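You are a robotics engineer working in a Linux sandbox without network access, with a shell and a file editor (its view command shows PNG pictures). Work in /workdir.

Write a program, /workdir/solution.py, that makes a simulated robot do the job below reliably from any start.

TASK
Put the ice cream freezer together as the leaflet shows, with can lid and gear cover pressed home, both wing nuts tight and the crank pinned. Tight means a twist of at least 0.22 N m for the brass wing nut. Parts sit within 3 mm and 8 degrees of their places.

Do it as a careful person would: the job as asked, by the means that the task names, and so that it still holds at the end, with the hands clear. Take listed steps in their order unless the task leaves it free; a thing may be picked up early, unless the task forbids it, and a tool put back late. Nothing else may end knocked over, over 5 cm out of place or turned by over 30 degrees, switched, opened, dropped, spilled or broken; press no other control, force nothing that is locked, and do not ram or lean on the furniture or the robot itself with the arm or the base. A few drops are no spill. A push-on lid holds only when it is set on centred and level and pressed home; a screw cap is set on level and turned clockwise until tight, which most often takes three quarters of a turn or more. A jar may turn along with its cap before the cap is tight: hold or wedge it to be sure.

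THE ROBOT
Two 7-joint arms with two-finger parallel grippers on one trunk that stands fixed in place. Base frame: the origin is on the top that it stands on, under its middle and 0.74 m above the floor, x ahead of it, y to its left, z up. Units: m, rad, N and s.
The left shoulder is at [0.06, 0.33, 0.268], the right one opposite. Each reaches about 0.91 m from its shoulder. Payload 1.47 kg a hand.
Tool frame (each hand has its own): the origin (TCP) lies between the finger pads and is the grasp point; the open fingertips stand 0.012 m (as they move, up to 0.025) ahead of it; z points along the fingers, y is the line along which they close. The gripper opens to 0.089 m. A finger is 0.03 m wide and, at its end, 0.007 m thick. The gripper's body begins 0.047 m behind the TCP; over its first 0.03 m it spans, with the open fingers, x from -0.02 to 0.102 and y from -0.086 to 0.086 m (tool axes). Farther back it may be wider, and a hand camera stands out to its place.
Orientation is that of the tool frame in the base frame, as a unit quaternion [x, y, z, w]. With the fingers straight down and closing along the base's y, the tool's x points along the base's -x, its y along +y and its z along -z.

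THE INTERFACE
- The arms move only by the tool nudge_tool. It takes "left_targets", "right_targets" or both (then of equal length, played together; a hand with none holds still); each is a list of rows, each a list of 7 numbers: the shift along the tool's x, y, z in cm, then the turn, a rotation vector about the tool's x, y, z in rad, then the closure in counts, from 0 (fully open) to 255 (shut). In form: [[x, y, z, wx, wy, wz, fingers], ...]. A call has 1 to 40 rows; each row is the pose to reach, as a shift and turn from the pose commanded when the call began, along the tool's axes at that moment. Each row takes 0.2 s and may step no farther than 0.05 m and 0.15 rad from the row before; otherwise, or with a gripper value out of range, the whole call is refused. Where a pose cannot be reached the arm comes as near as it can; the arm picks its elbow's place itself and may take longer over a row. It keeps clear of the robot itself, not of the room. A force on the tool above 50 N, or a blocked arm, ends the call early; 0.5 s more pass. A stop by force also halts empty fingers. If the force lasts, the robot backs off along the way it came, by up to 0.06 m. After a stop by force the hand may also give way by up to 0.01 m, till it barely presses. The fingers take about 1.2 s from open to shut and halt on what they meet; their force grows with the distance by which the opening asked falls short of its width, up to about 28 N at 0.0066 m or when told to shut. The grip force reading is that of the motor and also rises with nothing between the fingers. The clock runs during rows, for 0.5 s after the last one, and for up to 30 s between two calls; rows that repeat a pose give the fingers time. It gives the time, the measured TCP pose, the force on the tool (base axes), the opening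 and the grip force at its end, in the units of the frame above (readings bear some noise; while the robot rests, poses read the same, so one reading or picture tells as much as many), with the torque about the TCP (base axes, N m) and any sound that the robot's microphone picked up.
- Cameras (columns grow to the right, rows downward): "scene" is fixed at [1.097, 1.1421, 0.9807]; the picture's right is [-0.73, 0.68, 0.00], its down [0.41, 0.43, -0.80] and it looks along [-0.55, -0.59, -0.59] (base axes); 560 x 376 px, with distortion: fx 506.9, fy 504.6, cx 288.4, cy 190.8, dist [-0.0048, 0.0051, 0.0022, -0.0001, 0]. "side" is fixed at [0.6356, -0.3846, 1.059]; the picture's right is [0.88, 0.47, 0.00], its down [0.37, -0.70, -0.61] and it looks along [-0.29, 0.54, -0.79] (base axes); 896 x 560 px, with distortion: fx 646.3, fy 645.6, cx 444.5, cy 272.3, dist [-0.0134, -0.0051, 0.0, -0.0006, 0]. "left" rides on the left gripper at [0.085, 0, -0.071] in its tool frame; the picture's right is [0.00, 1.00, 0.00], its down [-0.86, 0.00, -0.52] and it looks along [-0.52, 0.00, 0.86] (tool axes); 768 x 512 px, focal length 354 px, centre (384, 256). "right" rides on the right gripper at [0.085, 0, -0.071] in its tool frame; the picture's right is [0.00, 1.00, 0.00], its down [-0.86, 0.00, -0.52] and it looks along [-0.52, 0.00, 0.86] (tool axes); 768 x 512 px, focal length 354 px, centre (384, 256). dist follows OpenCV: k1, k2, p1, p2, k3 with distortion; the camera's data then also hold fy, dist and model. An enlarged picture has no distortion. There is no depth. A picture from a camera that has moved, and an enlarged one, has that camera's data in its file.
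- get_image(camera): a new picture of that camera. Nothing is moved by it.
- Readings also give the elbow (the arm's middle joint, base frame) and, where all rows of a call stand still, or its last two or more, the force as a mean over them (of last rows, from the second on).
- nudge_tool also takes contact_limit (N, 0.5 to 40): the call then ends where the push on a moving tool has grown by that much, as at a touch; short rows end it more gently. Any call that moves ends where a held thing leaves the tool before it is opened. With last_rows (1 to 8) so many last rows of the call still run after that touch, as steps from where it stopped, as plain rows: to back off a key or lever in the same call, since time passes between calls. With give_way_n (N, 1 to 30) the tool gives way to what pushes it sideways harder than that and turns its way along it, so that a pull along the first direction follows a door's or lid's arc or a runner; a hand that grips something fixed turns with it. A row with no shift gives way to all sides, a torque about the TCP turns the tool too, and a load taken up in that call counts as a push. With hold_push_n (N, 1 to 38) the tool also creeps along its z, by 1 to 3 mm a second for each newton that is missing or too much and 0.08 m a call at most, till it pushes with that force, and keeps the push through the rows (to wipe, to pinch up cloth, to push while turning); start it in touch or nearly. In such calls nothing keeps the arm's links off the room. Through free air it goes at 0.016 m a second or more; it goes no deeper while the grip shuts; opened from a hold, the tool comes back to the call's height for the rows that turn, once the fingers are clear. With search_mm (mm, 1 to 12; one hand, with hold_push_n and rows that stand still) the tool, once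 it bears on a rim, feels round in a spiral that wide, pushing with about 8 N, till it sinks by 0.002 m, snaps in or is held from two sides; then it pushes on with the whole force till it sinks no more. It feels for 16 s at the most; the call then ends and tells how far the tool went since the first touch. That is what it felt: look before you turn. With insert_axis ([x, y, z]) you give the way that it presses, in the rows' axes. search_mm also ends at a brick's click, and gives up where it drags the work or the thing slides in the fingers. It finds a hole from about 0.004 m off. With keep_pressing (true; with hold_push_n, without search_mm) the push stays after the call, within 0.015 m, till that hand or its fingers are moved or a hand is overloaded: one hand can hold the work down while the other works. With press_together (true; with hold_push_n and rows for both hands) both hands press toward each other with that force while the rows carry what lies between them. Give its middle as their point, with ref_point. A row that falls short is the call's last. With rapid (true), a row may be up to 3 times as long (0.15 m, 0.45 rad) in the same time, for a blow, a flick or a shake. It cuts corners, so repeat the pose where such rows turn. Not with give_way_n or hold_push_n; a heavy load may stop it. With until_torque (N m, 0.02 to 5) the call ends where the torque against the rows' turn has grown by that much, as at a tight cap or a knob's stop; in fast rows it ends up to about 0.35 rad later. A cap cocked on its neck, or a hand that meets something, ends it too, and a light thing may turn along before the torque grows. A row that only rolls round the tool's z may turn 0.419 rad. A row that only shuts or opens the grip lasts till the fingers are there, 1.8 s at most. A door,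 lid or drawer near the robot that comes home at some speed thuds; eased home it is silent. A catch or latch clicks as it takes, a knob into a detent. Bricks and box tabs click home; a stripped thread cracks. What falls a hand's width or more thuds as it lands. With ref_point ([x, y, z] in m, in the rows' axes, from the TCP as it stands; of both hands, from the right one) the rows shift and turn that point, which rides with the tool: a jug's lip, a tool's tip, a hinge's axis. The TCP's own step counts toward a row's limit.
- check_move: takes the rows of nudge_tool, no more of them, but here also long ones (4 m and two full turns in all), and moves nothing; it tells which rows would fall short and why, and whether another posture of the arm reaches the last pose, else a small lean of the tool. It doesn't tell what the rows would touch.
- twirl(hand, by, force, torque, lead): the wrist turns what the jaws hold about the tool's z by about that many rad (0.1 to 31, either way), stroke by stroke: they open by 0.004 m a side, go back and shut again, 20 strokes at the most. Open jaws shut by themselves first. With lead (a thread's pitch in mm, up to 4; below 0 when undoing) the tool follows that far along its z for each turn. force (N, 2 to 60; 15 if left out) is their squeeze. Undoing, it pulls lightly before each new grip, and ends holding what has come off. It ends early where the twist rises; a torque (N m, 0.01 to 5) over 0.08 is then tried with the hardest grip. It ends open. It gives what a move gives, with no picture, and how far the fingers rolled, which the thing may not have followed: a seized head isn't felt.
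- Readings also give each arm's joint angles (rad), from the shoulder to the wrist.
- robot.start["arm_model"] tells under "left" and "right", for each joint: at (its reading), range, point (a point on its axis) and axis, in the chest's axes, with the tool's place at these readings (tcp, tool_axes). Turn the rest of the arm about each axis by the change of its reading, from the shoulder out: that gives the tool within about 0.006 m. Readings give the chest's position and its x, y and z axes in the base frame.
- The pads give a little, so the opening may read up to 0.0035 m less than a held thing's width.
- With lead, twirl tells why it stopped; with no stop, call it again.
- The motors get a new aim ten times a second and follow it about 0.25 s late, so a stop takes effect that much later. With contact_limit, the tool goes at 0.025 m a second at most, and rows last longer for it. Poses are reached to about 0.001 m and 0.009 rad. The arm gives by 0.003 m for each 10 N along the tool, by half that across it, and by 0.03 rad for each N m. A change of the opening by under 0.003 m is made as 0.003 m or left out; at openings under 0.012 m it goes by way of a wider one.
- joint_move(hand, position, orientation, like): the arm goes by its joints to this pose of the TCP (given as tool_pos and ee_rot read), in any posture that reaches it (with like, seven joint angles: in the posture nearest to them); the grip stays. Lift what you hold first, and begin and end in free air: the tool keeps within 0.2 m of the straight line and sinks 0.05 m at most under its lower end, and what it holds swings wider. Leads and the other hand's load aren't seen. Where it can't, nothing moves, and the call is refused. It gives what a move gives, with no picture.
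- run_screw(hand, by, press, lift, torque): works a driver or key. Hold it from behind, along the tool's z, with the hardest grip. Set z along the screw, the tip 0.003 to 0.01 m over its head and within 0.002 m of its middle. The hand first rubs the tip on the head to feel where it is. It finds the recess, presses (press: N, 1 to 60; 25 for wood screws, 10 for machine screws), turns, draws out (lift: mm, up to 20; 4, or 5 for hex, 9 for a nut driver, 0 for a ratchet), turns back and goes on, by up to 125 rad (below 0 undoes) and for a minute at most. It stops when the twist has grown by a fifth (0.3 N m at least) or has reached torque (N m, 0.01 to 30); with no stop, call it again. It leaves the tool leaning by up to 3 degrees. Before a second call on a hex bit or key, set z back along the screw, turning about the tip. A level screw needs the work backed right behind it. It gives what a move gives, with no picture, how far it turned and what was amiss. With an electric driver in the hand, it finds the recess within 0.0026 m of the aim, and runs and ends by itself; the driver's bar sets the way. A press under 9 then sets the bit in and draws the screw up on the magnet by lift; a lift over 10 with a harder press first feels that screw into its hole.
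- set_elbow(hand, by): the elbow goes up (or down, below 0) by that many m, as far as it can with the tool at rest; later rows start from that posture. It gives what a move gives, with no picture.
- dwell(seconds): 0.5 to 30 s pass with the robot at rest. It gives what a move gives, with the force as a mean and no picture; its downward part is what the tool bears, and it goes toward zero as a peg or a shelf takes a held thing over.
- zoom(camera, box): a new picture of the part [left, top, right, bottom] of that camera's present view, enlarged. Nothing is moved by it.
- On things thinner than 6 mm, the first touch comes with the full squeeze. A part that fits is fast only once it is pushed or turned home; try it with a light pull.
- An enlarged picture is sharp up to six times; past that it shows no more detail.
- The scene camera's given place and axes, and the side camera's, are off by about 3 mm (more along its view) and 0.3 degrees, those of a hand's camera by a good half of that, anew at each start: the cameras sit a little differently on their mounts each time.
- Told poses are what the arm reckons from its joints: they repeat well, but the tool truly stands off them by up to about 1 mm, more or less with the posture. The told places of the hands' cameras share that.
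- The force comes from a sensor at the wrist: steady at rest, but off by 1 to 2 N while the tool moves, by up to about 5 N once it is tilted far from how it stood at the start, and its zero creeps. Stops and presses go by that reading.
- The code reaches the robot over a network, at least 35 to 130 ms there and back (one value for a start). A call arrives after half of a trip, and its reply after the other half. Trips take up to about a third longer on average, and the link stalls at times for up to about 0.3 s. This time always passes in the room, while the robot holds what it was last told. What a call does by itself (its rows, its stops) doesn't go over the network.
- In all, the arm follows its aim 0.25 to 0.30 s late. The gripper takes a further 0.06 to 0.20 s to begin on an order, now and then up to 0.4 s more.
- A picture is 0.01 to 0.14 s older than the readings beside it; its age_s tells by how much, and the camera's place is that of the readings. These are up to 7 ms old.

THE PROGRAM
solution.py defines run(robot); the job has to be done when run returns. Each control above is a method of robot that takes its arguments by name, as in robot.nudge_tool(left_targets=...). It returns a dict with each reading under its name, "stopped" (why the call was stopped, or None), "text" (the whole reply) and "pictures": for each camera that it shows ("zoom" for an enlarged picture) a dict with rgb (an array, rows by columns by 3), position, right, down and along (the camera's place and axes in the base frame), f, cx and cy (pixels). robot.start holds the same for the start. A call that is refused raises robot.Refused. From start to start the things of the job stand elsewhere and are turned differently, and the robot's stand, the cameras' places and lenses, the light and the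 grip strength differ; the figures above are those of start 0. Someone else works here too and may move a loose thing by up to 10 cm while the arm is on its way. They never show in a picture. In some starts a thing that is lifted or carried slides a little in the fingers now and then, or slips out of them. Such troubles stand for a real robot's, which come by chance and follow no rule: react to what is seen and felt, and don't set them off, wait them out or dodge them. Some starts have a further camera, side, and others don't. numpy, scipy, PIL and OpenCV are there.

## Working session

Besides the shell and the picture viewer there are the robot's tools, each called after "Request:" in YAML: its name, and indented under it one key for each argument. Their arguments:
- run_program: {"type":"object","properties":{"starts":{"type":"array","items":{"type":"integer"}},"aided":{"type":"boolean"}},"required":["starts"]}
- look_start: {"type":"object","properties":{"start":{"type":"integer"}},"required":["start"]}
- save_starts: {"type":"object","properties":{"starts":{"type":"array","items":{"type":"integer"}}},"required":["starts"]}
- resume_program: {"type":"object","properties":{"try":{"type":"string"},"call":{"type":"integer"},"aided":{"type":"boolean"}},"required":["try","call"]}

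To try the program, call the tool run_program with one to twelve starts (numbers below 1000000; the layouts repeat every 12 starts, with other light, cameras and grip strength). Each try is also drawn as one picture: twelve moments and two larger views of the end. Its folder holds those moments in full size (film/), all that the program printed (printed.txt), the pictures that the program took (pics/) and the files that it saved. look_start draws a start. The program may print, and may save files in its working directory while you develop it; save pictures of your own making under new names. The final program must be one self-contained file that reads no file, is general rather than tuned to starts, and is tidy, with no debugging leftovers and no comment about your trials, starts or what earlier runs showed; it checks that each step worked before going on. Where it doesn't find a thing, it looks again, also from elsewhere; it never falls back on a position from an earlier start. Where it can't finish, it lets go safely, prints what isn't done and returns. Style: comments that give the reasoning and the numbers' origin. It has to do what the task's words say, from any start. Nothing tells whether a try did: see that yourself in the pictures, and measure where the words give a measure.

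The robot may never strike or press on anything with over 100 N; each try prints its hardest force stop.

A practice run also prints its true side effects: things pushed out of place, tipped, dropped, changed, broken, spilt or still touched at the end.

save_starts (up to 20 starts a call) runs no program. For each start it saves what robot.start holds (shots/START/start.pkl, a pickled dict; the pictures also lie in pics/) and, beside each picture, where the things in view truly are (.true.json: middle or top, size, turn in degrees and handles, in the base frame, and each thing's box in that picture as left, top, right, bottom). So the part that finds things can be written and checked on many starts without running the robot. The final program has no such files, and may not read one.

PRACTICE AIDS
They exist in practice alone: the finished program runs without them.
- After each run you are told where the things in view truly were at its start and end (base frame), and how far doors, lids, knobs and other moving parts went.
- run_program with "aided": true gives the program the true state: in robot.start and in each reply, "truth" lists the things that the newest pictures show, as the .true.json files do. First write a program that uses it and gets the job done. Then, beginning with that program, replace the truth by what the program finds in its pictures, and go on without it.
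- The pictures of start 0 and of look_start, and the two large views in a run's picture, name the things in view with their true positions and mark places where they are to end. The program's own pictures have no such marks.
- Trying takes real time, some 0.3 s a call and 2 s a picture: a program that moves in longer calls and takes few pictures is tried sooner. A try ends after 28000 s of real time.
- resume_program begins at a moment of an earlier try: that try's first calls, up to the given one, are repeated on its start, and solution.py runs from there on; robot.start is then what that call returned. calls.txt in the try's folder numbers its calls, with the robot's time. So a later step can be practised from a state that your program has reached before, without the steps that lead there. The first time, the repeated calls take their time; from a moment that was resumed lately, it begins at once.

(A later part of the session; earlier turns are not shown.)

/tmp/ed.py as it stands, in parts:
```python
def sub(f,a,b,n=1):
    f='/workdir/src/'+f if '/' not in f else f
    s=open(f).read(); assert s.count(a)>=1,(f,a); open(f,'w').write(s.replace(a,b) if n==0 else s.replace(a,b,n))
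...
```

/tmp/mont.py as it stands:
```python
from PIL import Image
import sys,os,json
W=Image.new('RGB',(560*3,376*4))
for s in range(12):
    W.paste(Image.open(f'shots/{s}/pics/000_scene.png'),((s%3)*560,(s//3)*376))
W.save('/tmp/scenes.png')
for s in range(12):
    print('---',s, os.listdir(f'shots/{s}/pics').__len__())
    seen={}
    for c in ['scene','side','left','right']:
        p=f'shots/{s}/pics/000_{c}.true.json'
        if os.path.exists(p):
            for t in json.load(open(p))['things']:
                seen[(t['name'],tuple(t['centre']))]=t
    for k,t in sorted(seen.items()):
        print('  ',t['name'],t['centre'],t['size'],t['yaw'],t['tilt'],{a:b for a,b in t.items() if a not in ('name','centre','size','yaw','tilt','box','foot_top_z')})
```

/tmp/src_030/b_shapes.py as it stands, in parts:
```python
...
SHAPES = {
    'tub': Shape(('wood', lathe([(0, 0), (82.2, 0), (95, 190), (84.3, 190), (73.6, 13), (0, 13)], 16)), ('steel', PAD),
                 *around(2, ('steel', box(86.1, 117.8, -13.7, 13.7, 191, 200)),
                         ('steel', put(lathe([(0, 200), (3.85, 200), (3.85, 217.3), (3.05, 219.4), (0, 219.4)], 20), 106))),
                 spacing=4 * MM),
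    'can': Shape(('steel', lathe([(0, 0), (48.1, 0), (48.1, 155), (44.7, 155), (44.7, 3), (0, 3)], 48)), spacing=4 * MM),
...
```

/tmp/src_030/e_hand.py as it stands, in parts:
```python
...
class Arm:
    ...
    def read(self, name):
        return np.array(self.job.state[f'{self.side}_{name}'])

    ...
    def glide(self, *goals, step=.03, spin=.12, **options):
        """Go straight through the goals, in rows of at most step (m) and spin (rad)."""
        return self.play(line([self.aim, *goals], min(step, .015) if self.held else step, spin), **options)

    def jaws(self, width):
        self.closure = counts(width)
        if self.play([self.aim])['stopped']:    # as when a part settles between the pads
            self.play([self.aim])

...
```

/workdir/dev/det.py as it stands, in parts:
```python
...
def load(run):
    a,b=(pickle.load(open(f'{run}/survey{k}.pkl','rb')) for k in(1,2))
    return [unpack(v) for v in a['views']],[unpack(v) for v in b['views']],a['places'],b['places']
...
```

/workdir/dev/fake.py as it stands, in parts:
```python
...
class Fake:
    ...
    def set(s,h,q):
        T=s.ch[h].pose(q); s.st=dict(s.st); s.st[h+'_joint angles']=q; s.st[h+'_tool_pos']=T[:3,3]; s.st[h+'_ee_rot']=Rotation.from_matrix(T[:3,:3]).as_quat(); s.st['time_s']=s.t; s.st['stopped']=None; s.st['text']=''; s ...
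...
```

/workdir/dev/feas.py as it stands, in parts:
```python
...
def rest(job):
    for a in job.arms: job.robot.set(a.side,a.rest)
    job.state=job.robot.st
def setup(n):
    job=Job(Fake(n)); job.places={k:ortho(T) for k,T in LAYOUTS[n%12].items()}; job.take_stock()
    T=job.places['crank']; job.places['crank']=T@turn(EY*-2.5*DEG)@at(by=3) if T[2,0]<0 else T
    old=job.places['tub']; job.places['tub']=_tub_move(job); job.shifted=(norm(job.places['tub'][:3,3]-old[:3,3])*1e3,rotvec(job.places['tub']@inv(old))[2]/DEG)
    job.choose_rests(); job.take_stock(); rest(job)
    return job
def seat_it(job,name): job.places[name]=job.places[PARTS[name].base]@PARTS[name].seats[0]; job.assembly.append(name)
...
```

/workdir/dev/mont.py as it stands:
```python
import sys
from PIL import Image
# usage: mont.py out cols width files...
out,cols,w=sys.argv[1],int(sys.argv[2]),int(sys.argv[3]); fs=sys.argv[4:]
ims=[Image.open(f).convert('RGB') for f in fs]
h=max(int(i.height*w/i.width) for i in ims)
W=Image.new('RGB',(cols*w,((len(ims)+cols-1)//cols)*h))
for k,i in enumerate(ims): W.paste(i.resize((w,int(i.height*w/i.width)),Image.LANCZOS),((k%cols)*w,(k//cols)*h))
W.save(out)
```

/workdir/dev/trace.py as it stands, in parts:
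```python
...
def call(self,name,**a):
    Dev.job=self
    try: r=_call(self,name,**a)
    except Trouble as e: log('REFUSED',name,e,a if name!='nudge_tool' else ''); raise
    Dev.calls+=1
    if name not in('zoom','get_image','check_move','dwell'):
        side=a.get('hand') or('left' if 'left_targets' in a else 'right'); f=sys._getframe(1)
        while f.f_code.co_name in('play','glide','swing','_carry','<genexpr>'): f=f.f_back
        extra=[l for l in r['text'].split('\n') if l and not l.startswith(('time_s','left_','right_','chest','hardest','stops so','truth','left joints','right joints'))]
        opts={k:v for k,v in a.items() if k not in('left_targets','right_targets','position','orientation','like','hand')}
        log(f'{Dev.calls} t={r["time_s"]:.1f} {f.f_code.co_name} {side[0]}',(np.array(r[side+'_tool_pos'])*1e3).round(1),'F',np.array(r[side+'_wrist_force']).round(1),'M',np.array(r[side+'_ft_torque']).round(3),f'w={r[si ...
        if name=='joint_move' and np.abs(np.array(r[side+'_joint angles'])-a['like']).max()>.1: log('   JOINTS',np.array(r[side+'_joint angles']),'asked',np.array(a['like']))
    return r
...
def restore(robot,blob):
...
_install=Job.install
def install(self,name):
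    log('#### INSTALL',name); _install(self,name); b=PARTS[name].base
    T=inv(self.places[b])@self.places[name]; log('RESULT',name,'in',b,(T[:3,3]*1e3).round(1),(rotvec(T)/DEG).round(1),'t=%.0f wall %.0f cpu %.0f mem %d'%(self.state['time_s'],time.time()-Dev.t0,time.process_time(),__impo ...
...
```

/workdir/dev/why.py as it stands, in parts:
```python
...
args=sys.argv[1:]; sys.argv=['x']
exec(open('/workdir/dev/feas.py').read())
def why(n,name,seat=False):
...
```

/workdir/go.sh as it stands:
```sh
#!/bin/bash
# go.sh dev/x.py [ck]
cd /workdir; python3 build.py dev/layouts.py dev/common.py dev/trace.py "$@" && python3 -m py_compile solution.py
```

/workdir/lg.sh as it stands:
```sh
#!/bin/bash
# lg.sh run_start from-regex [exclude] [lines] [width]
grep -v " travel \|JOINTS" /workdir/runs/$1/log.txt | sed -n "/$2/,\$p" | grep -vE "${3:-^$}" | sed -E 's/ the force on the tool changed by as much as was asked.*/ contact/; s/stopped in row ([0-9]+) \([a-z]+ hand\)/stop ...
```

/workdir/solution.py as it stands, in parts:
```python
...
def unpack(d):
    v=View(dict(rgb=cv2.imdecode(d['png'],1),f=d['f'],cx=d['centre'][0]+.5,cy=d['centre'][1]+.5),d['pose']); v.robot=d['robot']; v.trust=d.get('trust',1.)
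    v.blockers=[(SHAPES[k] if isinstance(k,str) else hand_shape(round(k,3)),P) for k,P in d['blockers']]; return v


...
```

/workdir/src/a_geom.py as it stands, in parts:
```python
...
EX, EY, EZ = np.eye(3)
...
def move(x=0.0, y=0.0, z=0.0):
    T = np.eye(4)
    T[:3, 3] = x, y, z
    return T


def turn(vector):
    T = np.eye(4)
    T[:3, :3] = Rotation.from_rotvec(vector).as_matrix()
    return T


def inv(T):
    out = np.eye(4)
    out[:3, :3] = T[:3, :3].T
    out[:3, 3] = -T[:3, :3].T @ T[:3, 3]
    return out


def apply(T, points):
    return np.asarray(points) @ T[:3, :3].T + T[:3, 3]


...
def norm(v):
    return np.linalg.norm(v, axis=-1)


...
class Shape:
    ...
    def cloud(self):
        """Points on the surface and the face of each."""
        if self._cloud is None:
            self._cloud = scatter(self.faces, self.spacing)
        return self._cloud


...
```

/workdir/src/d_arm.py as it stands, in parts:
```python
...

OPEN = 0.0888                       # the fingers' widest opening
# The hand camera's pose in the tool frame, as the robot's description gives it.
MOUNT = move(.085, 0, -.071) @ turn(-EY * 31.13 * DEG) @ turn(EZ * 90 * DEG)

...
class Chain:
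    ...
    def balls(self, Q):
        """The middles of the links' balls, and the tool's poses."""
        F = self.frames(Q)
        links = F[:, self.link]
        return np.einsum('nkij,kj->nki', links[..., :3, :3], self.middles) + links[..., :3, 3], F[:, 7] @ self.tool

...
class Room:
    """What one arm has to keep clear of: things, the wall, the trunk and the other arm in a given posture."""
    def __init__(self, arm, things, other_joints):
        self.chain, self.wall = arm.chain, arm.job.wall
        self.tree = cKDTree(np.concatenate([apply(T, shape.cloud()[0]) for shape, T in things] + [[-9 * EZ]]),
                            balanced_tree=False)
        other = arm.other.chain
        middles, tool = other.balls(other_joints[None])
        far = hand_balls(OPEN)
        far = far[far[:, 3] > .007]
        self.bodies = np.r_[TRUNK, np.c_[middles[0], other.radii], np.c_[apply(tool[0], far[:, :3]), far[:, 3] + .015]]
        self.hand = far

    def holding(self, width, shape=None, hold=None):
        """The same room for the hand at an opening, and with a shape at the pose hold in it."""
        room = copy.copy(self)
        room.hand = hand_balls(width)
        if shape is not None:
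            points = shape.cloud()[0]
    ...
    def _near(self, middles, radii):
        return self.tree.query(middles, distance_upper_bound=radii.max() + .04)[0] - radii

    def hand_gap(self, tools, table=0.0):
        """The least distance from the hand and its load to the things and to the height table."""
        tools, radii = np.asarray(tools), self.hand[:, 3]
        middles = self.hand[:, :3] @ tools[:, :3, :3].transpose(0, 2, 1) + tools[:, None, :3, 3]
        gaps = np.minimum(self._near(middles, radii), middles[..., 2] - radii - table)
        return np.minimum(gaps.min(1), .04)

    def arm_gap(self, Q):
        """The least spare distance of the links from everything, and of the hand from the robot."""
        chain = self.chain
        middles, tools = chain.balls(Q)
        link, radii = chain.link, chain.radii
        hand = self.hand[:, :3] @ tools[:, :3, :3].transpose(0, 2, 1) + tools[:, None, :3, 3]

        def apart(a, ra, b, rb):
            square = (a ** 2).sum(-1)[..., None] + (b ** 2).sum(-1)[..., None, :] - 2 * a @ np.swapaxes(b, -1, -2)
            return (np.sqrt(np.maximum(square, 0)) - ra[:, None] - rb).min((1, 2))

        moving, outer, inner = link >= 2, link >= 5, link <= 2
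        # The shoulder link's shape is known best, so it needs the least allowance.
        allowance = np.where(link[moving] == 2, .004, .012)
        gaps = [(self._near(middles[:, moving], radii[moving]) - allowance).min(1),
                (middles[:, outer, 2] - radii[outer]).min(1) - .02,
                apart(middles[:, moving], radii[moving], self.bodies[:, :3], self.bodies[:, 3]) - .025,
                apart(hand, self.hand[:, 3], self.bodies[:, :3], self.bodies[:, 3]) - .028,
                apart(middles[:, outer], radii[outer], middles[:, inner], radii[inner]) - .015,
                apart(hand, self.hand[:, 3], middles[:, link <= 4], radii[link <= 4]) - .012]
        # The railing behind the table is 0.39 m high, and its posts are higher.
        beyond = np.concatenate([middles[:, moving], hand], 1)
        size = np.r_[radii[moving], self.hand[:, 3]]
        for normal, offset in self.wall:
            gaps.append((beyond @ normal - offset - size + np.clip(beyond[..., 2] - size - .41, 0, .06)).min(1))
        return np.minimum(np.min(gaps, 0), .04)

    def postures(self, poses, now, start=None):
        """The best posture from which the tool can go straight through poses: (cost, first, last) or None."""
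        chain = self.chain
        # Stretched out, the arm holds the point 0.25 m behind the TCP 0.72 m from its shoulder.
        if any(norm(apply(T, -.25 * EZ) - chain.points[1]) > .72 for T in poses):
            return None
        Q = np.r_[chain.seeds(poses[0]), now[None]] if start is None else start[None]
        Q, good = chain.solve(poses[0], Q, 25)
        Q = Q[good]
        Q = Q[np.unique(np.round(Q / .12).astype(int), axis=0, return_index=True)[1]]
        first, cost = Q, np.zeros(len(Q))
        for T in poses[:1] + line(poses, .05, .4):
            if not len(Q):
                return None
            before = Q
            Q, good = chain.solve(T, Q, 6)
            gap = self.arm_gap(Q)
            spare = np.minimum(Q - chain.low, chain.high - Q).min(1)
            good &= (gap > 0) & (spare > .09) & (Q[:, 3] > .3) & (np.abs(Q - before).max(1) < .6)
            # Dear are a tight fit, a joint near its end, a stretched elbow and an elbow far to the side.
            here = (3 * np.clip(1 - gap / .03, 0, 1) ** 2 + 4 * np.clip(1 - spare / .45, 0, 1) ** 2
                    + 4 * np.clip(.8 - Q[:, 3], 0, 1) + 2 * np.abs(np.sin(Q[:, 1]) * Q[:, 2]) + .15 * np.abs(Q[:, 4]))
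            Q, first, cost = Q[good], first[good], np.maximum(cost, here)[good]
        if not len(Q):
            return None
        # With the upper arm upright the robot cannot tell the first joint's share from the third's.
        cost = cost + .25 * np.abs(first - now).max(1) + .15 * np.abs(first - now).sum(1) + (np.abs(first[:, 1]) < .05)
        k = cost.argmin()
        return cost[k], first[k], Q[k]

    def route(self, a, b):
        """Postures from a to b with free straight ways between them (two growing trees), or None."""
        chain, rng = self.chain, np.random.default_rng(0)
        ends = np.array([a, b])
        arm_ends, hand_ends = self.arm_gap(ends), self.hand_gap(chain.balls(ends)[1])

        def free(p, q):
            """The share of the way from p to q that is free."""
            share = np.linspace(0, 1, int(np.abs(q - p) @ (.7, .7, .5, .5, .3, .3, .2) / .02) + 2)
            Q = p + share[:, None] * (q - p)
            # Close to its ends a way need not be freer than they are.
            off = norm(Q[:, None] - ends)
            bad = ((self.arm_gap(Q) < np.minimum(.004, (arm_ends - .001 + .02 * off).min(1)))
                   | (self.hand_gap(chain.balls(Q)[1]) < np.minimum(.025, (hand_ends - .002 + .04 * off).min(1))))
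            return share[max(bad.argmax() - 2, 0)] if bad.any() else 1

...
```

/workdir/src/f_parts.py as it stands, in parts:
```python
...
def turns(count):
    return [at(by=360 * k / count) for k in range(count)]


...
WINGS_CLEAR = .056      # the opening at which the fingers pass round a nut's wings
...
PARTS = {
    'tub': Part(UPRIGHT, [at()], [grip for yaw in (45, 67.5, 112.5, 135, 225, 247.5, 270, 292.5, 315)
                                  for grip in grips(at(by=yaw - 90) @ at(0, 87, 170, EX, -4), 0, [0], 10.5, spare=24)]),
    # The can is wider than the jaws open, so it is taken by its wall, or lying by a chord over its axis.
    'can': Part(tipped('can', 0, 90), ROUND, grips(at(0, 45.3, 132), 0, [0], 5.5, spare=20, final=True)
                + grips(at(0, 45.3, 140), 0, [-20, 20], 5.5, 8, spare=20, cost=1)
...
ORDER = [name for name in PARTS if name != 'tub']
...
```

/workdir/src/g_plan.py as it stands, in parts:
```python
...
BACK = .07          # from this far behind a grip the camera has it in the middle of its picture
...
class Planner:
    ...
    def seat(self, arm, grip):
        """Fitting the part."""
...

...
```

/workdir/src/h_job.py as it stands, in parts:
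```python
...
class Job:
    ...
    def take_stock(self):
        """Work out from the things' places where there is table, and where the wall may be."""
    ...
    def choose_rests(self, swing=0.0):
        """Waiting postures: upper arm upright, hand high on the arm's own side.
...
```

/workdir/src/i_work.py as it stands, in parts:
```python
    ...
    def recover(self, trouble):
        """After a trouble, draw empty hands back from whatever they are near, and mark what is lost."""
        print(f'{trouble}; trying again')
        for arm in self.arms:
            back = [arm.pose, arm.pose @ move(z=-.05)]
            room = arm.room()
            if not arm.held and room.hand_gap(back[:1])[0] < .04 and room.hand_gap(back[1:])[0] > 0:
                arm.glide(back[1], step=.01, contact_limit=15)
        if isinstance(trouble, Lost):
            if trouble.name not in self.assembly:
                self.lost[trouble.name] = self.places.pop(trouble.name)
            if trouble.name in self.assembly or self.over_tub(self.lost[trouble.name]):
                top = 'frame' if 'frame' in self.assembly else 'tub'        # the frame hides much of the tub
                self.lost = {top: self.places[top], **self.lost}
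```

```bash
cd /workdir && cat > dev/mc.py <<'E'
# offline: run install() with perfect vision on a kinematic stand-in, from random dropped poses
import sys,os,io,contextlib,traceback
os.chdir('/tmp'); __name__='offline'
_argv=sys.argv; sys.argv=['x']; exec(open('/workdir/dev/feas.py').read()); sys.argv=_argv
LINES=[]
def log(*a): LINES.append(' '.join(f'{x:.4g}' if isinstance(x,float) else str(x) for x in a))
def print(*a,**k): LINES.append('PRINT '+' '.join(map(str,a)))
import builtins; say=lambda *a: builtins.print(*a,flush=True)
Job.call=_call
Job.locate=lambda s,arm,name,shift=0: None
Job.inspect=lambda s,arm: True
Job.snap=lambda s,arm,*a: (None,arm.pose)
Job.measure=lambda s,arm,name,guess,*a,**k: (guess,1.)
Job.press=lambda s,arm,n: True
_fetch=Job.fetch
def fetch(s,name,visit): s.robot.grip=visit.grip.width; return _fetch(s,name,visit)
Job.fetch=fetch
_nudge=Fake.nudge_tool
def nudge(s,**k):
    r=_nudge(s,**k)
    for h in s.ch:
        if k.get(h+'_targets') and k[h+'_targets'][-1][6]>254: s.st[h+'_width']=s.grip
    return s.st
Fake.nudge_tool=nudge
def insert(s,arm,seat,way,lean): arm.glide(seat@inv(arm.hold)); return 0.
Job.insert=insert
def screw(s,arm,name):
    s.places[name]=s.places['tub']@PARTS[name].seats[0]; arm.held=None; arm.jaws(WINGS_CLEAR); arm.glide(arm.aim@move(z=-BACK))
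Job.screw=screw
def attempt(job,name):
    LINES.clear(); t=time.process_time()
    try: _install(job,name); ok=True
    except Trouble as e: ok=False
    plans=[l.split() for l in LINES if l.startswith('PLAN')]
    msgs={}
    for l in LINES:
        if l.startswith(('PRINT','FAKE')): k=l.replace('PRINT the ','').replace('; trying again',''); msgs[k]=msgs.get(k,0)+1
    return ok,' '.join(p[-1] if 'NONE' in p else p[p.index('grip')-1][0]+p[p.index('grip')+1] for p in plans[:7])+' %.0fs '%(time.process_time()-t)+(str(msgs) if msgs else '')
def drop(job,name,rng):
    """A random pose near the way from where the part lies to the tub."""
    a,b=job.places[name][:3,3]*(1,1,0),job.places['tub'][:3,3]; sh=SHAPES[name]
    tree=cKDTree(np.concatenate([apply(T,SHAPES[o].cloud()[0]) for o,T in job.places.items() if o!=name]+[ar.chain.foot+.07*T[:3,0][None] for ar in job.arms for T in turns(24)])*(1,1,0))
    while 1:
        k=rng.integers(len(PARTS[name].rests)); R=PARTS[name].rests[k]
        p=a+rng.random()*(b-a)+np.r_[rng.normal(size=2)*.06,0]
        T=move(*p)@turn(EZ*rng.random()*7)@move(*-apply(R,sh.middle)*(1,1,0))@R
        if tree.query(apply(T,sh.cloud()[0])*(1,1,0))[0].min()>.002 and norm(p-b)>.09 and all(n@p>o+.03 for n,o in job.wall) and min(norm(p-ar.chain.foot) for ar in job.arms)>.08: return T,k
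_cache={}
def stage(n,name):
    f=f'/tmp/mc_{n}.pkl'
    if not os.path.exists(f): j=setup(n); pickle.dump(j.places,open(f,'wb'))
    job=Job(Fake(n)); job.places=pickle.load(open(f,'rb')); job.take_stock(); job.choose_rests(); rest(job)
    for a in job.arms: a.aim=a.pose; job.robot.aim[a.side]=a.pose
    for o in ORDER[:ORDER.index(name)]: seat_it(job,o)
    return job
if sys.argv[0].endswith('mc.py'):
    mode=sys.argv[1]; names=[x.replace('_',' ') for x in sys.argv[2].split(',')] if sys.argv[2]!='all' else ORDER
    for seed in map(int,sys.argv[3:]):
        for name in names:
            job=stage(seed%12,name); info=''
            if mode=='drop':
                T,k=drop(job,name,np.random.default_rng([seed,ORDER.index(name)])); job.places[name]=T
                m=apply(T,SHAPES[name].middle); info='rest%d tub%.0f foot%.0f'%(k,1e3*norm((m-job.places['tub'][:3,3])[:2]),1e3*min(norm(m-a.chain.foot) for a in job.arms))
            try: ok,txt=attempt(job,name)
            except Exception: ok,txt=False,traceback.format_exc()[-400:]
            say(seed,name,'ok' if ok else 'FAIL',info,txt)
E
cat > /tmp/t1.py <<'E'
import sys; sys.argv=['x']; exec(open('/workdir/dev/mc.py').read())
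for ckf,ff,name in (('031_start46/ck_0373_nut2','031_start46/f101','nut 2'),('031_start37/ck_0842_crank','031_start37/f202','crank')):
    import base64,zlib
    ck=pickle.load(open(f'/workdir/runs/{ckf}.pkl','rb'))
    for pic in ck['start']['pictures'].values(): pic['rgb']=pic['rgb'].shape
    r=Fake(0); job=restore(r,base64.b64encode(zlib.compress(pickle.dumps(ck)))); r.st=dict(ck['state']); r.st['pictures']={}
    r.ch={a.side:a.chain for a in job.arms}
    for a in job.arms: r.set(a.side,np.array(ck['state'][a.side+'_joint angles']))
    job.state=r.st
    for a in job.arms: a.aim=a.pose; r.aim[a.side]=a.pose
    job.lost={}; job.places[name]=pickle.load(open(f'/workdir/runs/{ff}.pkl','rb'))['T']
    _route=Room.route
    def route(s,a,b):
        w=_route(s,a,b)
        if w is None:
            e=np.array([a,b]); say('NOWAY',a,b,'arm',s.arm_gap(e),'hand',s.hand_gap(s.chain.balls(e)[1]),s.chain.balls(e)[1][:,:3,3]); raise SystemExit
        return w
    Room.route=route
    try: say(attempt(job,name))
    except SystemExit: say(LINES)
    Room.route=_route
E
python3 /tmp/t1.py
```

```text
(False, "2.3s 2.1s 2.2s 2.0s 2.2s 1.7s 2.1s 74s {'PRINT no hand can take the nut 2 to its place': 12}")Traceback (most recent call last):
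  File "/tmp/t1.py", line 19, in <module>
    try: say(attempt(job,name))
             ~~~~~~~^^^^^^^^^^
  File "<string>", line 32, in attempt
  File "<string>", line 2146, in install
  File "<string>", line 2310, in advance
  File "<string>", line 2132, in advance
  File "<string>", line 16, in fetch
  File "<string>", line 1885, in fetch
  File "<string>", line 1002, in jaws
  File "<string>", line 988, in play
  File "<string>", line 1437, in call
  File "<string>", line 22, in nudge
AttributeError: 'Fake' object has no attribute 'grip'
```

```bash
cd /workdir && sed -i 's/s.robot.grip=visit.grip.width/Fake.grip=visit.grip.width/; s/^_nudge=Fake.nudge_tool/Fake.grip=0; _nudge=Fake.nudge_tool/' dev/mc.py && sed -i 's/f101/f099/' /tmp/t1.py && python3 /tmp/t1.py; python3 dev/mont.py /tmp/m.jpg 2 600 runs/031_start46/f101_nut.jpg runs/031_start46/f099_nut.jpg
```

```text
NOWAY [-0.144  0.077 -0.204  2.513  0.81   0.844 -2.372] [-1.369  0.67   0.445  2.827 -1.234 -0.836 -0.431] arm [0.037 0.032] hand [0.04  0.037] [[0.428 0.364 0.068]
 [0.421 0.369 0.068]]
['PLAN nut 2 cost 18.7 left grip 13 stop [417. 371.   9.] 18.7s']
NOWAY [-1.981 -0.052  0.709  2.575 -0.273  0.921 -0.637] [ 0.047  0.59  -0.936  2.257 -0.065  1.549  2.691] arm [0.04 0.04] hand [0.04 0.04] [[0.103 0.631 0.072]
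 [0.137 0.557 0.097]]
['PLAN crank cost 13.1 left grip 13 stop [ 78. 620.  10.] 6.3s']
```

```bash
cd /workdir && python3 - <<'E'
s=open('/tmp/t1.py').read()
s=s.replace("raise SystemExit\n","pickle.dump((s.__dict__,a,b),open(f'/tmp/room_{name[:3]}.pkl','wb')) if 0 else ROOMS.append((s,a,b)); raise SystemExit\n").replace("for ckf","ROOMS=[]\nfor ckf",1)
s+='''
for s,a,b in ROOMS:
    for lean in (-.5,-.15,.3):
        Q=np.array([(j,lean,0,1.4,0,1.5,0) for j in np.arange(-2.6,1.2,.2)]); say(lean,(s.arm_gap(Q)*1e3).round().astype(int))
    Q=np.linspace(a,b,21); say('line',(s.arm_gap(Q)*1e3).round().astype(int),(s.hand_gap(s.chain.balls(Q)[1])*1e3).round().astype(int))
    say(s.wall,s.chain.low,s.chain.high)
'''
open('/tmp/t1.py','w').write(s)
E
python3 /tmp/t1.py
```

```text
NOWAY [-0.144  0.077 -0.204  2.513  0.81   0.844 -2.372] [-1.369  0.67   0.445  2.827 -1.234 -0.836 -0.431] arm [0.037 0.032] hand [0.04  0.037] [[0.428 0.364 0.068]
 [0.421 0.369 0.068]]
['PLAN nut 2 cost 18.7 left grip 13 stop [417. 371.   9.] 23.2s']
NOWAY [-1.981 -0.052  0.709  2.575 -0.273  0.921 -0.637] [ 0.047  0.59  -0.936  2.257 -0.065  1.549  2.691] arm [0.04 0.04] hand [0.04 0.04] [[0.103 0.631 0.072]
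 [0.137 0.557 0.097]]
['PLAN crank cost 13.1 left grip 13 stop [ 78. 620.  10.] 5.1s']
-0.5 [-3 37 40 40 40 40 40 24  9  2  3 14 30 40 40 40 40 40 40]
-0.15 [-142  -79    0   40   40   40   40   22    8    1    4   15   31   40   40   40   40   40   40]
0.3 [-302 -225 -129  -24   40   40   37   20    7    1    5   17   34   40   40   40   40   40   40]
line [37 32 27 22 18 13 10  6  4  2  1  1  2  4  6 10 13 18 22 27 32] [ 40  17  -2 -17 -30 -41 -50 -57 -65 -72 -78 -83 -85 -84 -80 -71 -58 -40 -18   9  37]
[(array([ 1.   , -0.001,  0.   ]), np.float64(-0.21318922168610754))] [-3.054 -2.025 -3.054 -0.052 -3.054 -1.658 -3.054] [3.054 2.059 3.054 3.159 3.054 3.107 3.054]
-0.5 [20 40 40 40 38 24 10  3  5 14 23 37 40 40 40 40 40 40 40]
-0.15 [-122  -58   22   40   37   22    8    2    6   14   24   39   40   40   40   40   40   40   40]
0.3 [-281 -203 -107    5   36   20    7    2    7   15   26   40   40   40   40   40   40   40   40]
line [40 40 36 27 19 12  6  3  2  4  8 13 17 23 29 37 40 40 40 40 40] [ 40  39  35  30  23  14   3  -8 -20 -31 -42 -52 -59 -63 -64 -59 -49 -34 -13  12  40]
[(array([ 1.   ,  0.006, -0.   ]), np.float64(-0.22960606067549214))] [-3.054 -2.025 -3.054 -0.052 -3.054 -1.658 -3.054] [3.054 2.059 3.054 3.159 3.054 3.107 3.054]
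```

```bash
cd /workdir && cat /tmp/ed.py && python3 - <<'E'
exec(open('/tmp/ed.py').read())
sub('d_arm','''    def arm_gap(self, Q):
        """The least spare distance of the links from everything, and of the hand from the robot."""''','''    def arm_gap(self, Q, margin=0.0):
        """The least spare distance of the links from everything, and of the hand from the robot, less a margin."""''')
sub('d_arm','''        # The shoulder link's shape is known best, so it needs the least allowance.
        allowance = np.where(link[moving] == 2, .004, .012)''','''        # The shoulder link's shape is known best, so it needs the least allowance, and no margin.
        allowance = np.where(link[moving] == 2, SHOULDER_GAP - margin, .012)''')
sub('d_arm','''        return np.minimum(np.min(gaps, 0), .04)
''','''        return np.minimum(np.min(gaps, 0) - margin, .04)
''')
sub('d_arm','''        self.hand = far

''','''        self.hand = far
        # The shoulder's bulge cannot dodge a thing, so the first joint cannot pass the angles at which it meets one.
        angles, bulge = np.arange(self.chain.low[0], self.chain.high[0], .04), self.chain.link == 2
        middles = self.chain.balls(np.outer(angles, np.eye(7)[0]))[0][:, bulge]
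        self.barred = angles[self._near(middles, self.chain.radii[bulge]).min(1) < SHOULDER_GAP]

''')
sub('d_arm','''        Q = Q[good]
        Q = Q[np.unique''','''        Q = Q[good & ((Q[:, :1] - self.barred) * (now[0] - self.barred) > 0).all(1)]
        Q = Q[np.unique''')
sub('d_arm','''arm_ends, hand_ends = self.arm_gap(ends), ''','''arm_ends, hand_ends = self.arm_gap(ends, .004), ''')
sub('d_arm','''((self.arm_gap(Q) < np.minimum(.004, (arm_ends''','''((self.arm_gap(Q, .004) < np.minimum(0, (arm_ends''')
sub('d_arm','''OPEN = 0.0888                       # the fingers' widest opening
''','''OPEN = 0.0888                       # the fingers' widest opening
SHOULDER_GAP = .004                 # how near the shoulder may come to a thing: what their places may be off by
''')
E
./go.sh && python3 /tmp/t1.py 2>&1 | head -8
```

```text
def sub(f,a,b,n=1):
    f='/workdir/src/'+f if '/' not in f else f
    s=open(f).read(); assert s.count(a)>=1,(f,a); open(f,'w').write(s.replace(a,b) if n==0 else s.replace(a,b,n))
def span(f,a,b,new):
    f='/workdir/src/'+f if '/' not in f else f
    s=open(f).read(); i=s.index(a); j=s.index(b,i) if b else len(s); open(f,'w').write(s[:i]+new+s[j:])
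NOWAY [-0.144  0.077 -0.204  2.513  0.81   0.844 -2.372] [-1.369  0.67   0.445  2.827 -1.234 -0.836 -0.431] arm [0.037 0.032] hand [0.04  0.037] [[0.428 0.364 0.068]
 [0.421 0.369 0.068]]
['PLAN nut 2 cost 18.7 left grip 13 stop [417. 371.   9.] 18.5s']
NOWAY [-1.981 -0.052  0.709  2.575 -0.273  0.921 -0.637] [ 0.047  0.59  -0.936  2.257 -0.065  1.549  2.691] arm [0.04 0.04] hand [0.04 0.04] [[0.103 0.631 0.072]
 [0.137 0.557 0.097]]
['PLAN crank cost 13.1 left grip 13 stop [ 78. 620.  10.] 5.1s']
-0.5 [-3 37 40 40 40 40 40 24  9  2  3 14 30 40 40 40 40 40 40]
-0.15 [-142  -79    0   40   40   40   40   22    8    1    4   15   31   40   40   40   40   40   40]Traceback (most recent call last):
  File "<stdin>", line 2, in <module>
  File "<string>", line 3, in sub
FileNotFoundError: [Errno 2] No such file or directory: '/workdir/src/d_arm'
```

```bash
cd /workdir && sed -i "s#f='/workdir/src/'+f if '/' not in f else f#f='/workdir/src/'+f.replace('.py','')+'.py' if '/' not in f else f#" /tmp/ed.py && cp /tmp/ed.py dev/ed.py && python3 - <<'E'
exec(open('/tmp/ed.py').read())
sub('d_arm','''    def arm_gap(self, Q):
        """The least spare distance of the links from everything, and of the hand from the robot."""''','''    def arm_gap(self, Q, margin=0.0):
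        """The least spare distance of the links from everything, and of the hand from the robot, less a margin."""''')
sub('d_arm','''        # The shoulder link's shape is known best, so it needs the least allowance.
        allowance = np.where(link[moving] == 2, .004, .012)''','''        # The shoulder link's shape is known best, so it needs the least allowance, and no margin.
        allowance = np.where(link[moving] == 2, SHOULDER_GAP - margin, .012)''')
sub('d_arm','''        return np.minimum(np.min(gaps, 0), .04)
''','''        return np.minimum(np.min(gaps, 0) - margin, .04)
''')
sub('d_arm','''        self.hand = far

''','''        self.hand = far
        # The shoulder's bulge cannot dodge a thing, so the first joint cannot pass the angles at which it meets one.
        angles, bulge = np.arange(self.chain.low[0], self.chain.high[0], .04), self.chain.link == 2
        middles = self.chain.balls(np.outer(angles, np.eye(7)[0]))[0][:, bulge]
        self.barred = angles[self._near(middles, self.chain.radii[bulge]).min(1) < SHOULDER_GAP]

''')
sub('d_arm','''        Q = Q[good]
        Q = Q[np.unique''','''        if (np.abs(now[0] - self.barred) > .04).all():
            good &= ((Q[:, :1] - self.barred) * (now[0] - self.barred) > 0).all(1)
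        Q = Q[good]
        Q = Q[np.unique''')
sub('d_arm','''arm_ends, hand_ends = self.arm_gap(ends), ''','''arm_ends, hand_ends = self.arm_gap(ends, .004), ''')
sub('d_arm','''((self.arm_gap(Q) < np.minimum(.004, (arm_ends''','''((self.arm_gap(Q, .004) < np.minimum(0, (arm_ends''')
sub('d_arm','''OPEN = 0.0888                       # the fingers' widest opening
''','''OPEN = 0.0888                       # the fingers' widest opening
SHOULDER_GAP = .004                 # how near the shoulder may come to a thing: what their places may be off by
''')
E
./go.sh && python3 /tmp/t1.py 2>&1 | head -8
```

```text
(True, 'l13 l3 l0 41s ')
(True, 'l13 l3 10s ')
```

```bash
cd /workdir && ./lg.sh 031_start42 "fit#29 " "^$" 28 150; ls runs/031_start42/det*; ls runs/031_start42/film | tail -3
```

```text
 fit#29 inspect dasher n=1 q=[0.54] d= [3.8 0.05 -0.71] r= [-0.25 15.1 0.29]
110 t=210.6 sight r [425.9 78.5 436.] F [0. -0.1 -0.8] Mz 0. w=8.7 
113 t=214.7 sight r [306. -42. 435.1] F [-0.1 -0.3 -0.9] Mz 0.01 w=8.7 
116 t=218.1 sight r [386.2 38.4 435.2] F [0.1 0.1 -1.] Mz 0.01 w=8.7 
 fit#30 sight can n=2 q=[0.47 0.67] d= [-1.18 -0.3 0.26] r= [-0.01 0.24 0.]
117 t=220.3 insert r [386.1 38.4 389.1] F [0.2 0.1 -0.9] Mz 0.01 w=8.7 
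 fit#31 inspect dasher n=1 q=[0.07] d= [-0.09 0.04 -0.04] r= [-0.8 -0.4 0.13]
 fit#32 inspect dasher n=1 q=[0.08] d= [-3.25 0.12 -2.4] r= [-0.28 -2.26 -0.07]
 fit#33 inspect dasher n=1 q=[0.11] d= [4.41 0.19 3.9] r= [-1.77 -2.61 0.49]
 fit#34 inspect dasher n=1 q=[0.08] d= [1.27 -0.05 1.16] r= [0.27 -2.55 -0.06]
 fit#35 inspect dasher n=1 q=[0.14] d= [-4.67 0.09 -4.7] r= [-0.29 2.94 -0.16]
 fit#36 inspect dasher n=1 q=[0.08] d= [-6.29 0.01 -3.86] r= [-0.07 -20.3 -0.]
 fit#37 inspect dasher n=1 q=[0.13] d= [-0.52 0.01 0.42] r= [-0.09 -0.48 0.15]
 fit#38 inspect dasher n=1 q=[0.17] d= [4.93 -0.03 5.02] r= [0.79 -15.35 0.06]
119 t=222.6 insert r [386.2 38.4 381.2] F [0.1 -0.3 -0.9] Mz 0.02 w=8.7 
120 t=231.2 insert r [385.8 38.4 278.3] F [0.8 0.2 -0.3] Mz 0.02 w=8.7 cl5 
121 t=235.6 insert r [384.8 38.9 236.] F [-0.4 0.2 0.1] Mz 0.02 w=8.7 cl5 stop19: contact
122 t=237.1 insert r [385.5 38.8 235.7] F [0.1 0. 1.2] Mz 0.01 w=8.7 cl5 stop5: contact
 fit#39 inspect dasher n=1 q=[0.08] d= [-0.04 0.08 -0.03] r= [-0.17 0.04 0.15]
 fit#40 inspect dasher n=1 q=[0.07] d= [0.92 0.04 0.13] r= [-0.45 3.95 -0.05]
 fit#41 inspect dasher n=1 q=[0.05] d= [0.58 -0.05 0.7] r= [0.18 0.69 -0.2]
 fit#42 inspect dasher n=1 q=[0.05] d= [3.39 0.04 0.95] r= [-0.32 2.63 -0.06]
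 fit#43 inspect dasher n=1 q=[0.06] d= [-2.07 -0.13 1.08] r= [0.25 -4.58 -0.22]
 fit#44 inspect dasher n=1 q=[0.05] d= [4.11 0.01 3.57] r= [-0.34 5.25 0.04]
 fit#45 inspect dasher n=1 q=[0.06] d= [-5.91 0.02 0.67] r= [-0.09 -11.83 -0.06]
 fit#46 inspect dasher n=1 q=[0.08] d= [8.68 0.11 4.4] r= [-0.27 17.42 0.15]
124 t=246.9 insert r [389.9 36.7 172.2] F [0. 0.6 6.3] Mz 0. w=8.7 {'hold_push_n': 7, 'search_mm': 3, 'insert_axis': [0.13877593462826993, -0.00432365
125 t=256.2 insert r [389.4 34.4 216.5] F [0.1 -0.1 -1.1] Mz 0.01 w=8.7 cl5 
runs/031_start42/det149_dashe.pkl
runs/031_start42/det151_dashe.pkl
runs/031_start42/det153_dashe.pkl
runs/031_start42/det155_dashe.pkl
runs/031_start42/det160_dashe.pkl
runs/031_start42/det163_dashe.pkl
runs/031_start42/det165_dashe.pkl
runs/031_start42/det167_dashe.pkl
runs/031_start42/det169_dashe.pkl
runs/031_start42/det189_dashe.pkl
runs/031_start42/det199_dashe.pkl
runs/031_start42/det201_dashe.pkl
runs/031_start42/det203_dashe.pkl
runs/031_start42/det205_dashe.pkl
runs/031_start42/det209_dashe.pkl
runs/031_start42/det212_dashe.pkl
runs/031_start42/det214_dashe.pkl
runs/031_start42/det216_dashe.pkl
runs/031_start42/det218_dashe.pkl
runs/031_start42/det238_dashe.pkl
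09_320s.png
10_356s.png
11_399s.png
```

```bash
cd /workdir && cat > dev/detview.py <<'E'
import sys,os
__name__='offline'; cwd=os.getcwd(); exec(open('/workdir/solution.py').read())
ims=[]
for f in sys.argv[2:]:
    f,_,k=f.partition(':'); d=pickle.load(open(f,'rb')); v=unpack(d['views'][int(k or -1)]); ims.append(cv2.resize(v.rgb[...,::-1],(600,400)))
ims+=[ims[0]*0]*(len(ims)%2)
cv2.imwrite(sys.argv[1],np.vstack([np.hstack(ims[i:i+2]) for i in range(0,len(ims),2)]))
E
python3 dev/detview.py /tmp/m.jpg runs/031_start42/det149_dashe.pkl runs/031_start42/det151_dashe.pkl $(ls runs/031_start44/det*dashe.pkl | head -1) $(ls runs/030_start24/det*dashe.pkl | head -1); ./lg.sh 031_start42 "^125 " "inspect" 12 150
```

```text
125 t=256.2 insert r [389.4 34.4 216.5] F [0.1 -0.1 -1.1] Mz 0.01 w=8.7 cl5 
126 t=257.1 insert r [390.4 37.4 221.4] F [0.2 -0.1 -0.6] Mz 0.01 w=8.7 cl5 
SHORT dasher -3.825 lean [0. 0. 0.]
127 t=258.1 jaws r [390.8 37.1 221.4] F [0.4 0. 0.5] Mz 0.01 w=14.1 
128 t=259.4 release r [386.3 37.6 240.6] F [0.2 -0.2 0.7] Mz 0.02 w=14.1 
129 t=260.4 release r [376. 39.8 289.5] F [0.4 0. 0.2] Mz 0.01 w=14.1 
 fit#47 locate dasher n=1 q=[0.06] d= [1.89 -0.46 0.04] r= [-0.09 -0.04 -3.01]
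 fit#48 locate dasher n=1 q=[0.1] d= [0.1 -0.94 0.1] r= [2.09 -8.52 -24.93]
PRINT the dasher is not where it was; trying again
132 t=264.4 recover r [366.2 41.4 338.8] F [0.2 0. 0.3] Mz 0.01 w=14.1 cl15 
134 t=268.6 jaws r [389.4 107.7 353.8] F [0.3 0.4 -0.4] Mz 0.02 w=88.5 
 fit#49 examine tub n=2 q=[0.55 0.46] d= [1.64 0.23 -0.75] r= [0.11 -0.04 -0.11]
```

View /tmp/m.jpg

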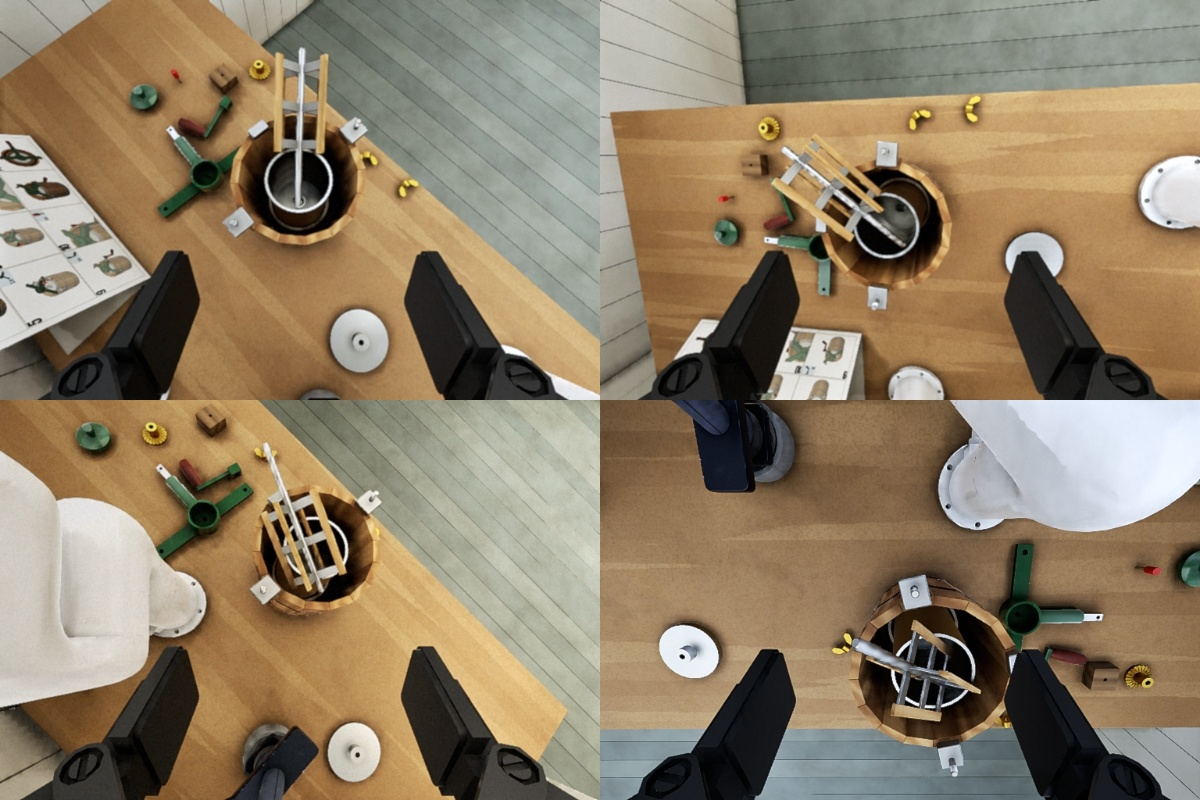

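```bash
cd /workdir && ./lg.sh 031_start40 "INSTALL pin" "release|jaws|fetch|examine|locate|sight [lr]" 44 150; ./lg.sh 031_start36 "INSTALL pin" "release|jaws|fetch|sight [lr]" 44 150
```

```text
#### INSTALL pin
PLAN pin cost 3.7 left grip 3 stop False 8.5s
1087 t=1915.7 lift l [257.8 648.7 98.1] F [1.3 0.2 -0.4] Mz -0.09 w=12.3 
 fit#324 inspect pin n=1 q=[0.79] d= [0.28 -0.44 0.35] r= [-0.19 0.94 0.12]
 fit#325 inspect pin n=1 q=[0.77] d= [1.68 -0.41 -1.23] r= [-0.16 1.41 0.17]
 fit#326 sight frame n=2 q=[0.86 0.59] d= [-0.01 -0.37 -0.31] r= [0.11 -0.05 -0.14]
1097 t=1930.8 insert l [248.8 343.2 296.5] F [1.2 0.3 -0.5] Mz -0.13 w=12.3 
 fit#327 inspect pin n=1 q=[0.77] d= [-0.16 -0.08 -0.33] r= [-0.03 -0.21 -0.03]
 fit#328 inspect pin n=1 q=[0.84] d= [1.6 -0.27 -2.07] r= [-0.27 -2.12 0.12]
1099 t=1932.4 insert l [249.5 340.3 288.1] F [0.9 0.1 -0.1] Mz -0.1 w=12.3 
1100 t=1934.4 insert l [249.6 340.2 285.] F [1.1 0.1 -0.1] Mz -0.11 w=12.3 cl5 stop7: contact
1101 t=1935.7 insert l [249.8 340.5 285.] F [1.2 0.1 0.] Mz -0.12 w=12.3 cl5 stop4: contact
 fit#329 inspect pin n=1 q=[0.71] d= [0.17 0.37 -0.13] r= [1. 0.48 -0.69]
 fit#330 inspect pin n=1 q=[0.81] d= [-0.32 0.35 0.75] r= [0.93 1.94 -0.71]
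1103 t=1953.3 insert l [247.1 339.7 282.] F [2.7 -1.7 8.] Mz -0.12 w=12.3 {'hold_push_n': 7, 'search_mm': 3, 'insert_axis': [0.6911008292442696, 0.018
1104 t=1954.6 insert l [247.1 339.8 281.9] F [0.9 -0.2 0.3] Mz -0.11 w=12.3 cl5 stop4: contact
SHORT pin 19.47 lean [0. 0. 0.]
PRINT the pin does not go home; trying again
1105 t=1956.4 mount l [246.9 339.5 302.2] F [1.1 0.1 -0.2] Mz -0.12 w=12.3 
 fit#331 sight frame n=2 q=[0.56 0.55] d= [0.87 0.02 -0.16] r= [-0.01 0.01 0.19]
1119 t=1973.6 insert l [254.3 339.6 296.] F [0.5 0.3 0.] Mz -0.02 w=12.3 
 fit#332 inspect pin n=1 q=[0.44] d= [-0.2 -0.06 -0.29] r= [-0.22 0.16 0.03]
 fit#333 inspect pin n=1 q=[0.76] d= [-1.76 -0.09 -2.74] r= [-0.23 1.38 0.09]
1121 t=1975.4 insert l [253.8 339.6 285.1] F [0.8 0.1 0.1] Mz -0.05 w=12.3 
1122 t=1977.4 insert l [253.7 339.3 281.] F [1. 0.2 0.5] Mz -0.05 w=12.3 cl5 stop7: contact
1123 t=1978.7 insert l [253.7 339.4 281.] F [1. 0.3 0.4] Mz -0.05 w=12.3 cl5 stop3: contact
 fit#334 inspect pin n=1 q=[0.82] d= [-0.12 -0.03 0.05] r= [-0.1 -0.08 -0.04]
 fit#335 inspect pin n=1 q=[0.82] d= [-0.17 -0.03 0.11] r= [-0.09 -0.03 -0.05]
1125 t=1986.0 insert l [249.1 339.7 260.8] F [0.6 0.5 1.3] Mz -0.06 w=12.3 {'hold_push_n': 7, 'search_mm': 3, 'insert_axis': [0.7329118211938828, -0.0
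1126 t=1987.3 insert l [249.1 339.8 260.8] F [0.6 0.4 0.9] Mz -0.06 w=12.3 cl5 stop3: contact
SHORT pin 2.114 lean [0. 0. 0.]
PRINT the pin does not go home; trying again
1127 t=1989.9 mount l [248.9 339.6 298.1] F [0.6 0.3 0.] Mz -0.03 w=12.3 
 fit#336 sight frame n=2 q=[0.25 0.52] d= [-0.21 -0.9 0.09] r= [-0.01 -0. 0.08]
1140 t=2007.1 insert l [253. 331.6 293.2] F [0.7 0.2 0.4] Mz 0.07 w=12.3 
 fit#337 inspect pin n=1 q=[0.68] d= [-0.26 0.14 -0.21] r= [-0.17 -0.12 0.32]
 fit#338 inspect pin n=1 q=[0.77] d= [-1.32 0.01 0.94] r= [-0.17 -0.1 0.29]
1142 t=2008.6 insert l [253.5 330.5 284.5] F [0.6 0.3 0.5] Mz 0.07 w=12.3 
1143 t=2010.6 insert l [254.1 330.6 280.6] F [0.8 0.2 0.7] Mz 0.07 w=12.3 cl5 stop7: contact
1144 t=2011.8 insert l [254.1 330.5 280.6] F [0.7 0.3 0.8] Mz 0.07 w=12.3 cl5 stop3: contact
 fit#339 inspect pin n=1 q=[0.8] d= [-0.23 -0.11 0.24] r= [-0.12 -0.05 0.21]
 fit#340 inspect pin n=1 q=[0.8] d= [-1.07 -0.08 1.16] r= [-0.09 0.01 0.18]
1146 t=2021.5 insert l [255.9 328. 260.2] F [1.1 0.6 1.3] Mz 0.07 w=12.3 {'hold_push_n': 7, 'search_mm': 3, 'insert_axis': [0.7305963716329389, 0.0051
1147 t=2022.7 insert l [256. 327.9 260.3] F [0.8 0.5 1.1] Mz 0.08 w=12.3 cl5 stop3: contact
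#### INSTALL pin
PLAN pin cost 4.4 left grip 4 stop False 6.4s
 fit#160 locate pin n=1 q=[0.98] d= [-2.3 1.62 0.52] r= [-0.06 -0.16 -0.]
 fit#161 locate pin n=1 q=[0.99] d= [-0.21 0.2 0.98] r= [0.24 0.17 -0.]
724 t=1253.5 lift l [182.3 609.5 95.4] F [-1.1 -0.7 0.1] Mz 0.14 w=0.0 stop5: the held thing left the tool; the commanded pose is now the measured one
PRINT the pin is not where it was; trying again
725 t=1256.1 recover l [164. 640.1 130.8] F [-0.8 -0.2 0.2] Mz 0.1 w=0.0 cl15 
 detect pin 2 (0,) [array([179., 627., 6.]), array([171., 633., 20.])] 0.3s
 detect pin 2 [array([179., 626., 6.])] 1.3s
 fit#162 examine pin n=2 q=[0.75 0.54] d= [0.53 -1.14 0.4] r= [-0.04 -0.03 1.6]
 fit#163 examine pin n=2 q=[0.76 0.53] d= [0. -0.01 0.4] r= [-0.02 -0.02 0.]
PLAN pin cost 8.6 left grip 7 stop False 3.0s
 fit#164 locate pin n=1 q=[0.51] d= [-0.55 2.42 -0.18] r= [-0.06 -0.02 0.2]
 fit#165 locate pin n=1 q=[0.95] d= [-0.35 0.37 0.57] r= [-3.11 0.12 -0.8]
PRINT the pin lies otherwise than was thought; trying again
PLAN pin cost 8.4 left grip 6 stop False 2.8s
 fit#166 locate pin n=1 q=[0.76] d= [-0.16 -0.2 0.4] r= [0.06 0.01 0.16]
 fit#167 locate pin n=1 q=[0.75] d= [-0.02 -0.01 0.23] r= [0.11 0.03 0.21]
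751 t=1298.4 lift l [170.8 653.5 67.4] F [-0.1 -0.4 0.2] Mz 0.02 w=12.2 
 fit#168 inspect pin n=1 q=[0.63] d= [-0.23 -0.13 -0.19] r= [-0.11 -0.09 0.29]
 fit#169 inspect pin n=1 q=[0.7] d= [1.47 -0.13 -0.6] r= [-0.12 -2.41 0.27]
PRINT the pin is not where it was; trying again
754 t=1303.9 recover l [174.3 678.8 153.9] F [-0.1 -0.3 0.] Mz 0.01 w=0.0 cl15 
 detect pin 2 (0,) [array([157., 592., 6.]), array([147., 602., 20.])] 0.3s
 detect pin 2 [array([158., 591., 7.])] 1.3s
 fit#170 examine pin n=2 q=[0.83 0.36] d= [1.23 -0.91 0.22] r= [0.07 0.03 3.06]
 fit#171 examine pin n=2 q=[0.81 0.38] d= [0.18 -0.13 0.16] r= [0.1 0.05 0.02]
PLAN pin cost 8.6 left grip 7 stop False 2.8s
 fit#172 locate pin n=1 q=[0.67] d= [-0.92 0.19 -0.34] r= [-0.05 -0.02 -0.89]
 fit#173 locate pin n=1 q=[0.67] d= [-0.29 0.18 -0.31] r= [-0.2 -0.11 -0.93]
776 t=1336.9 lift l [146.4 610.6 70.4] F [-1.2 -0.5 -0.1] Mz 0.15 w=12.5 
 fit#174 inspect pin n=1 q=[0.79] d= [0.14 -0.1 0.04] r= [0.09 0.29 -0.07]
 fit#175 inspect pin n=1 q=[0.84] d= [0.64 -0.12 -0.68] r= [-0. 0.56 -0.06]
 fit#176 sight frame n=2 q=[0.67 0.72] d= [-2.07 -2.5 0.23] r= [-0. 0. 0.24]
792 t=1359.8 insert l [235.6 375.3 281.1] F [-0.4 -0.5 0.2] Mz 0.06 w=12.5 
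 fit#177 inspect pin n=1 q=[0.84] d= [-0.04 -0.03 0.07] r= [-0.09 -0.11 0.01]
 fit#178 inspect pin n=1 q=[0.73] d= [-2.77 0.08 3.79] r= [-0.59 -7.31 -0.39]
794 t=1361.2 insert l [235.9 375.3 273.3] F [-0.7 -0.5 0.5] Mz 0.08 w=12.5 
795 t=1363.0 insert l [236.1 375.4 270.5] F [-0.7 -0.2 1.3] Mz 0.08 w=12.5 cl5 stop6: contact
796 t=1364.2 insert l [236.1 375.5 270.5] F [-0.4 -0.2 1.] Mz 0.05 w=12.5 cl5 stop3: contact
 fit#179 inspect pin n=1 q=[0.82] d= [-0.05 -0. 0.07] r= [-0.02 -0.1 -0.07]
 fit#180 inspect pin n=1 q=[0.72] d= [-2.84 0.14 3.86] r= [-0.42 -7.36 -0.1]
798 t=1373.8 insert l [235.2 374.2 246.7] F [-0.2 0.6 1.5] Mz 0.04 w=12.5 {'hold_push_n': 7, 'search_mm': 3, 'insert_axis': [-0.663484414580125, -0.00
799 t=1375.1 insert l [235.3 374.2 246.7] F [0. -0.1 1.] Mz 0.03 w=12.5 cl5 stop3: contact
```

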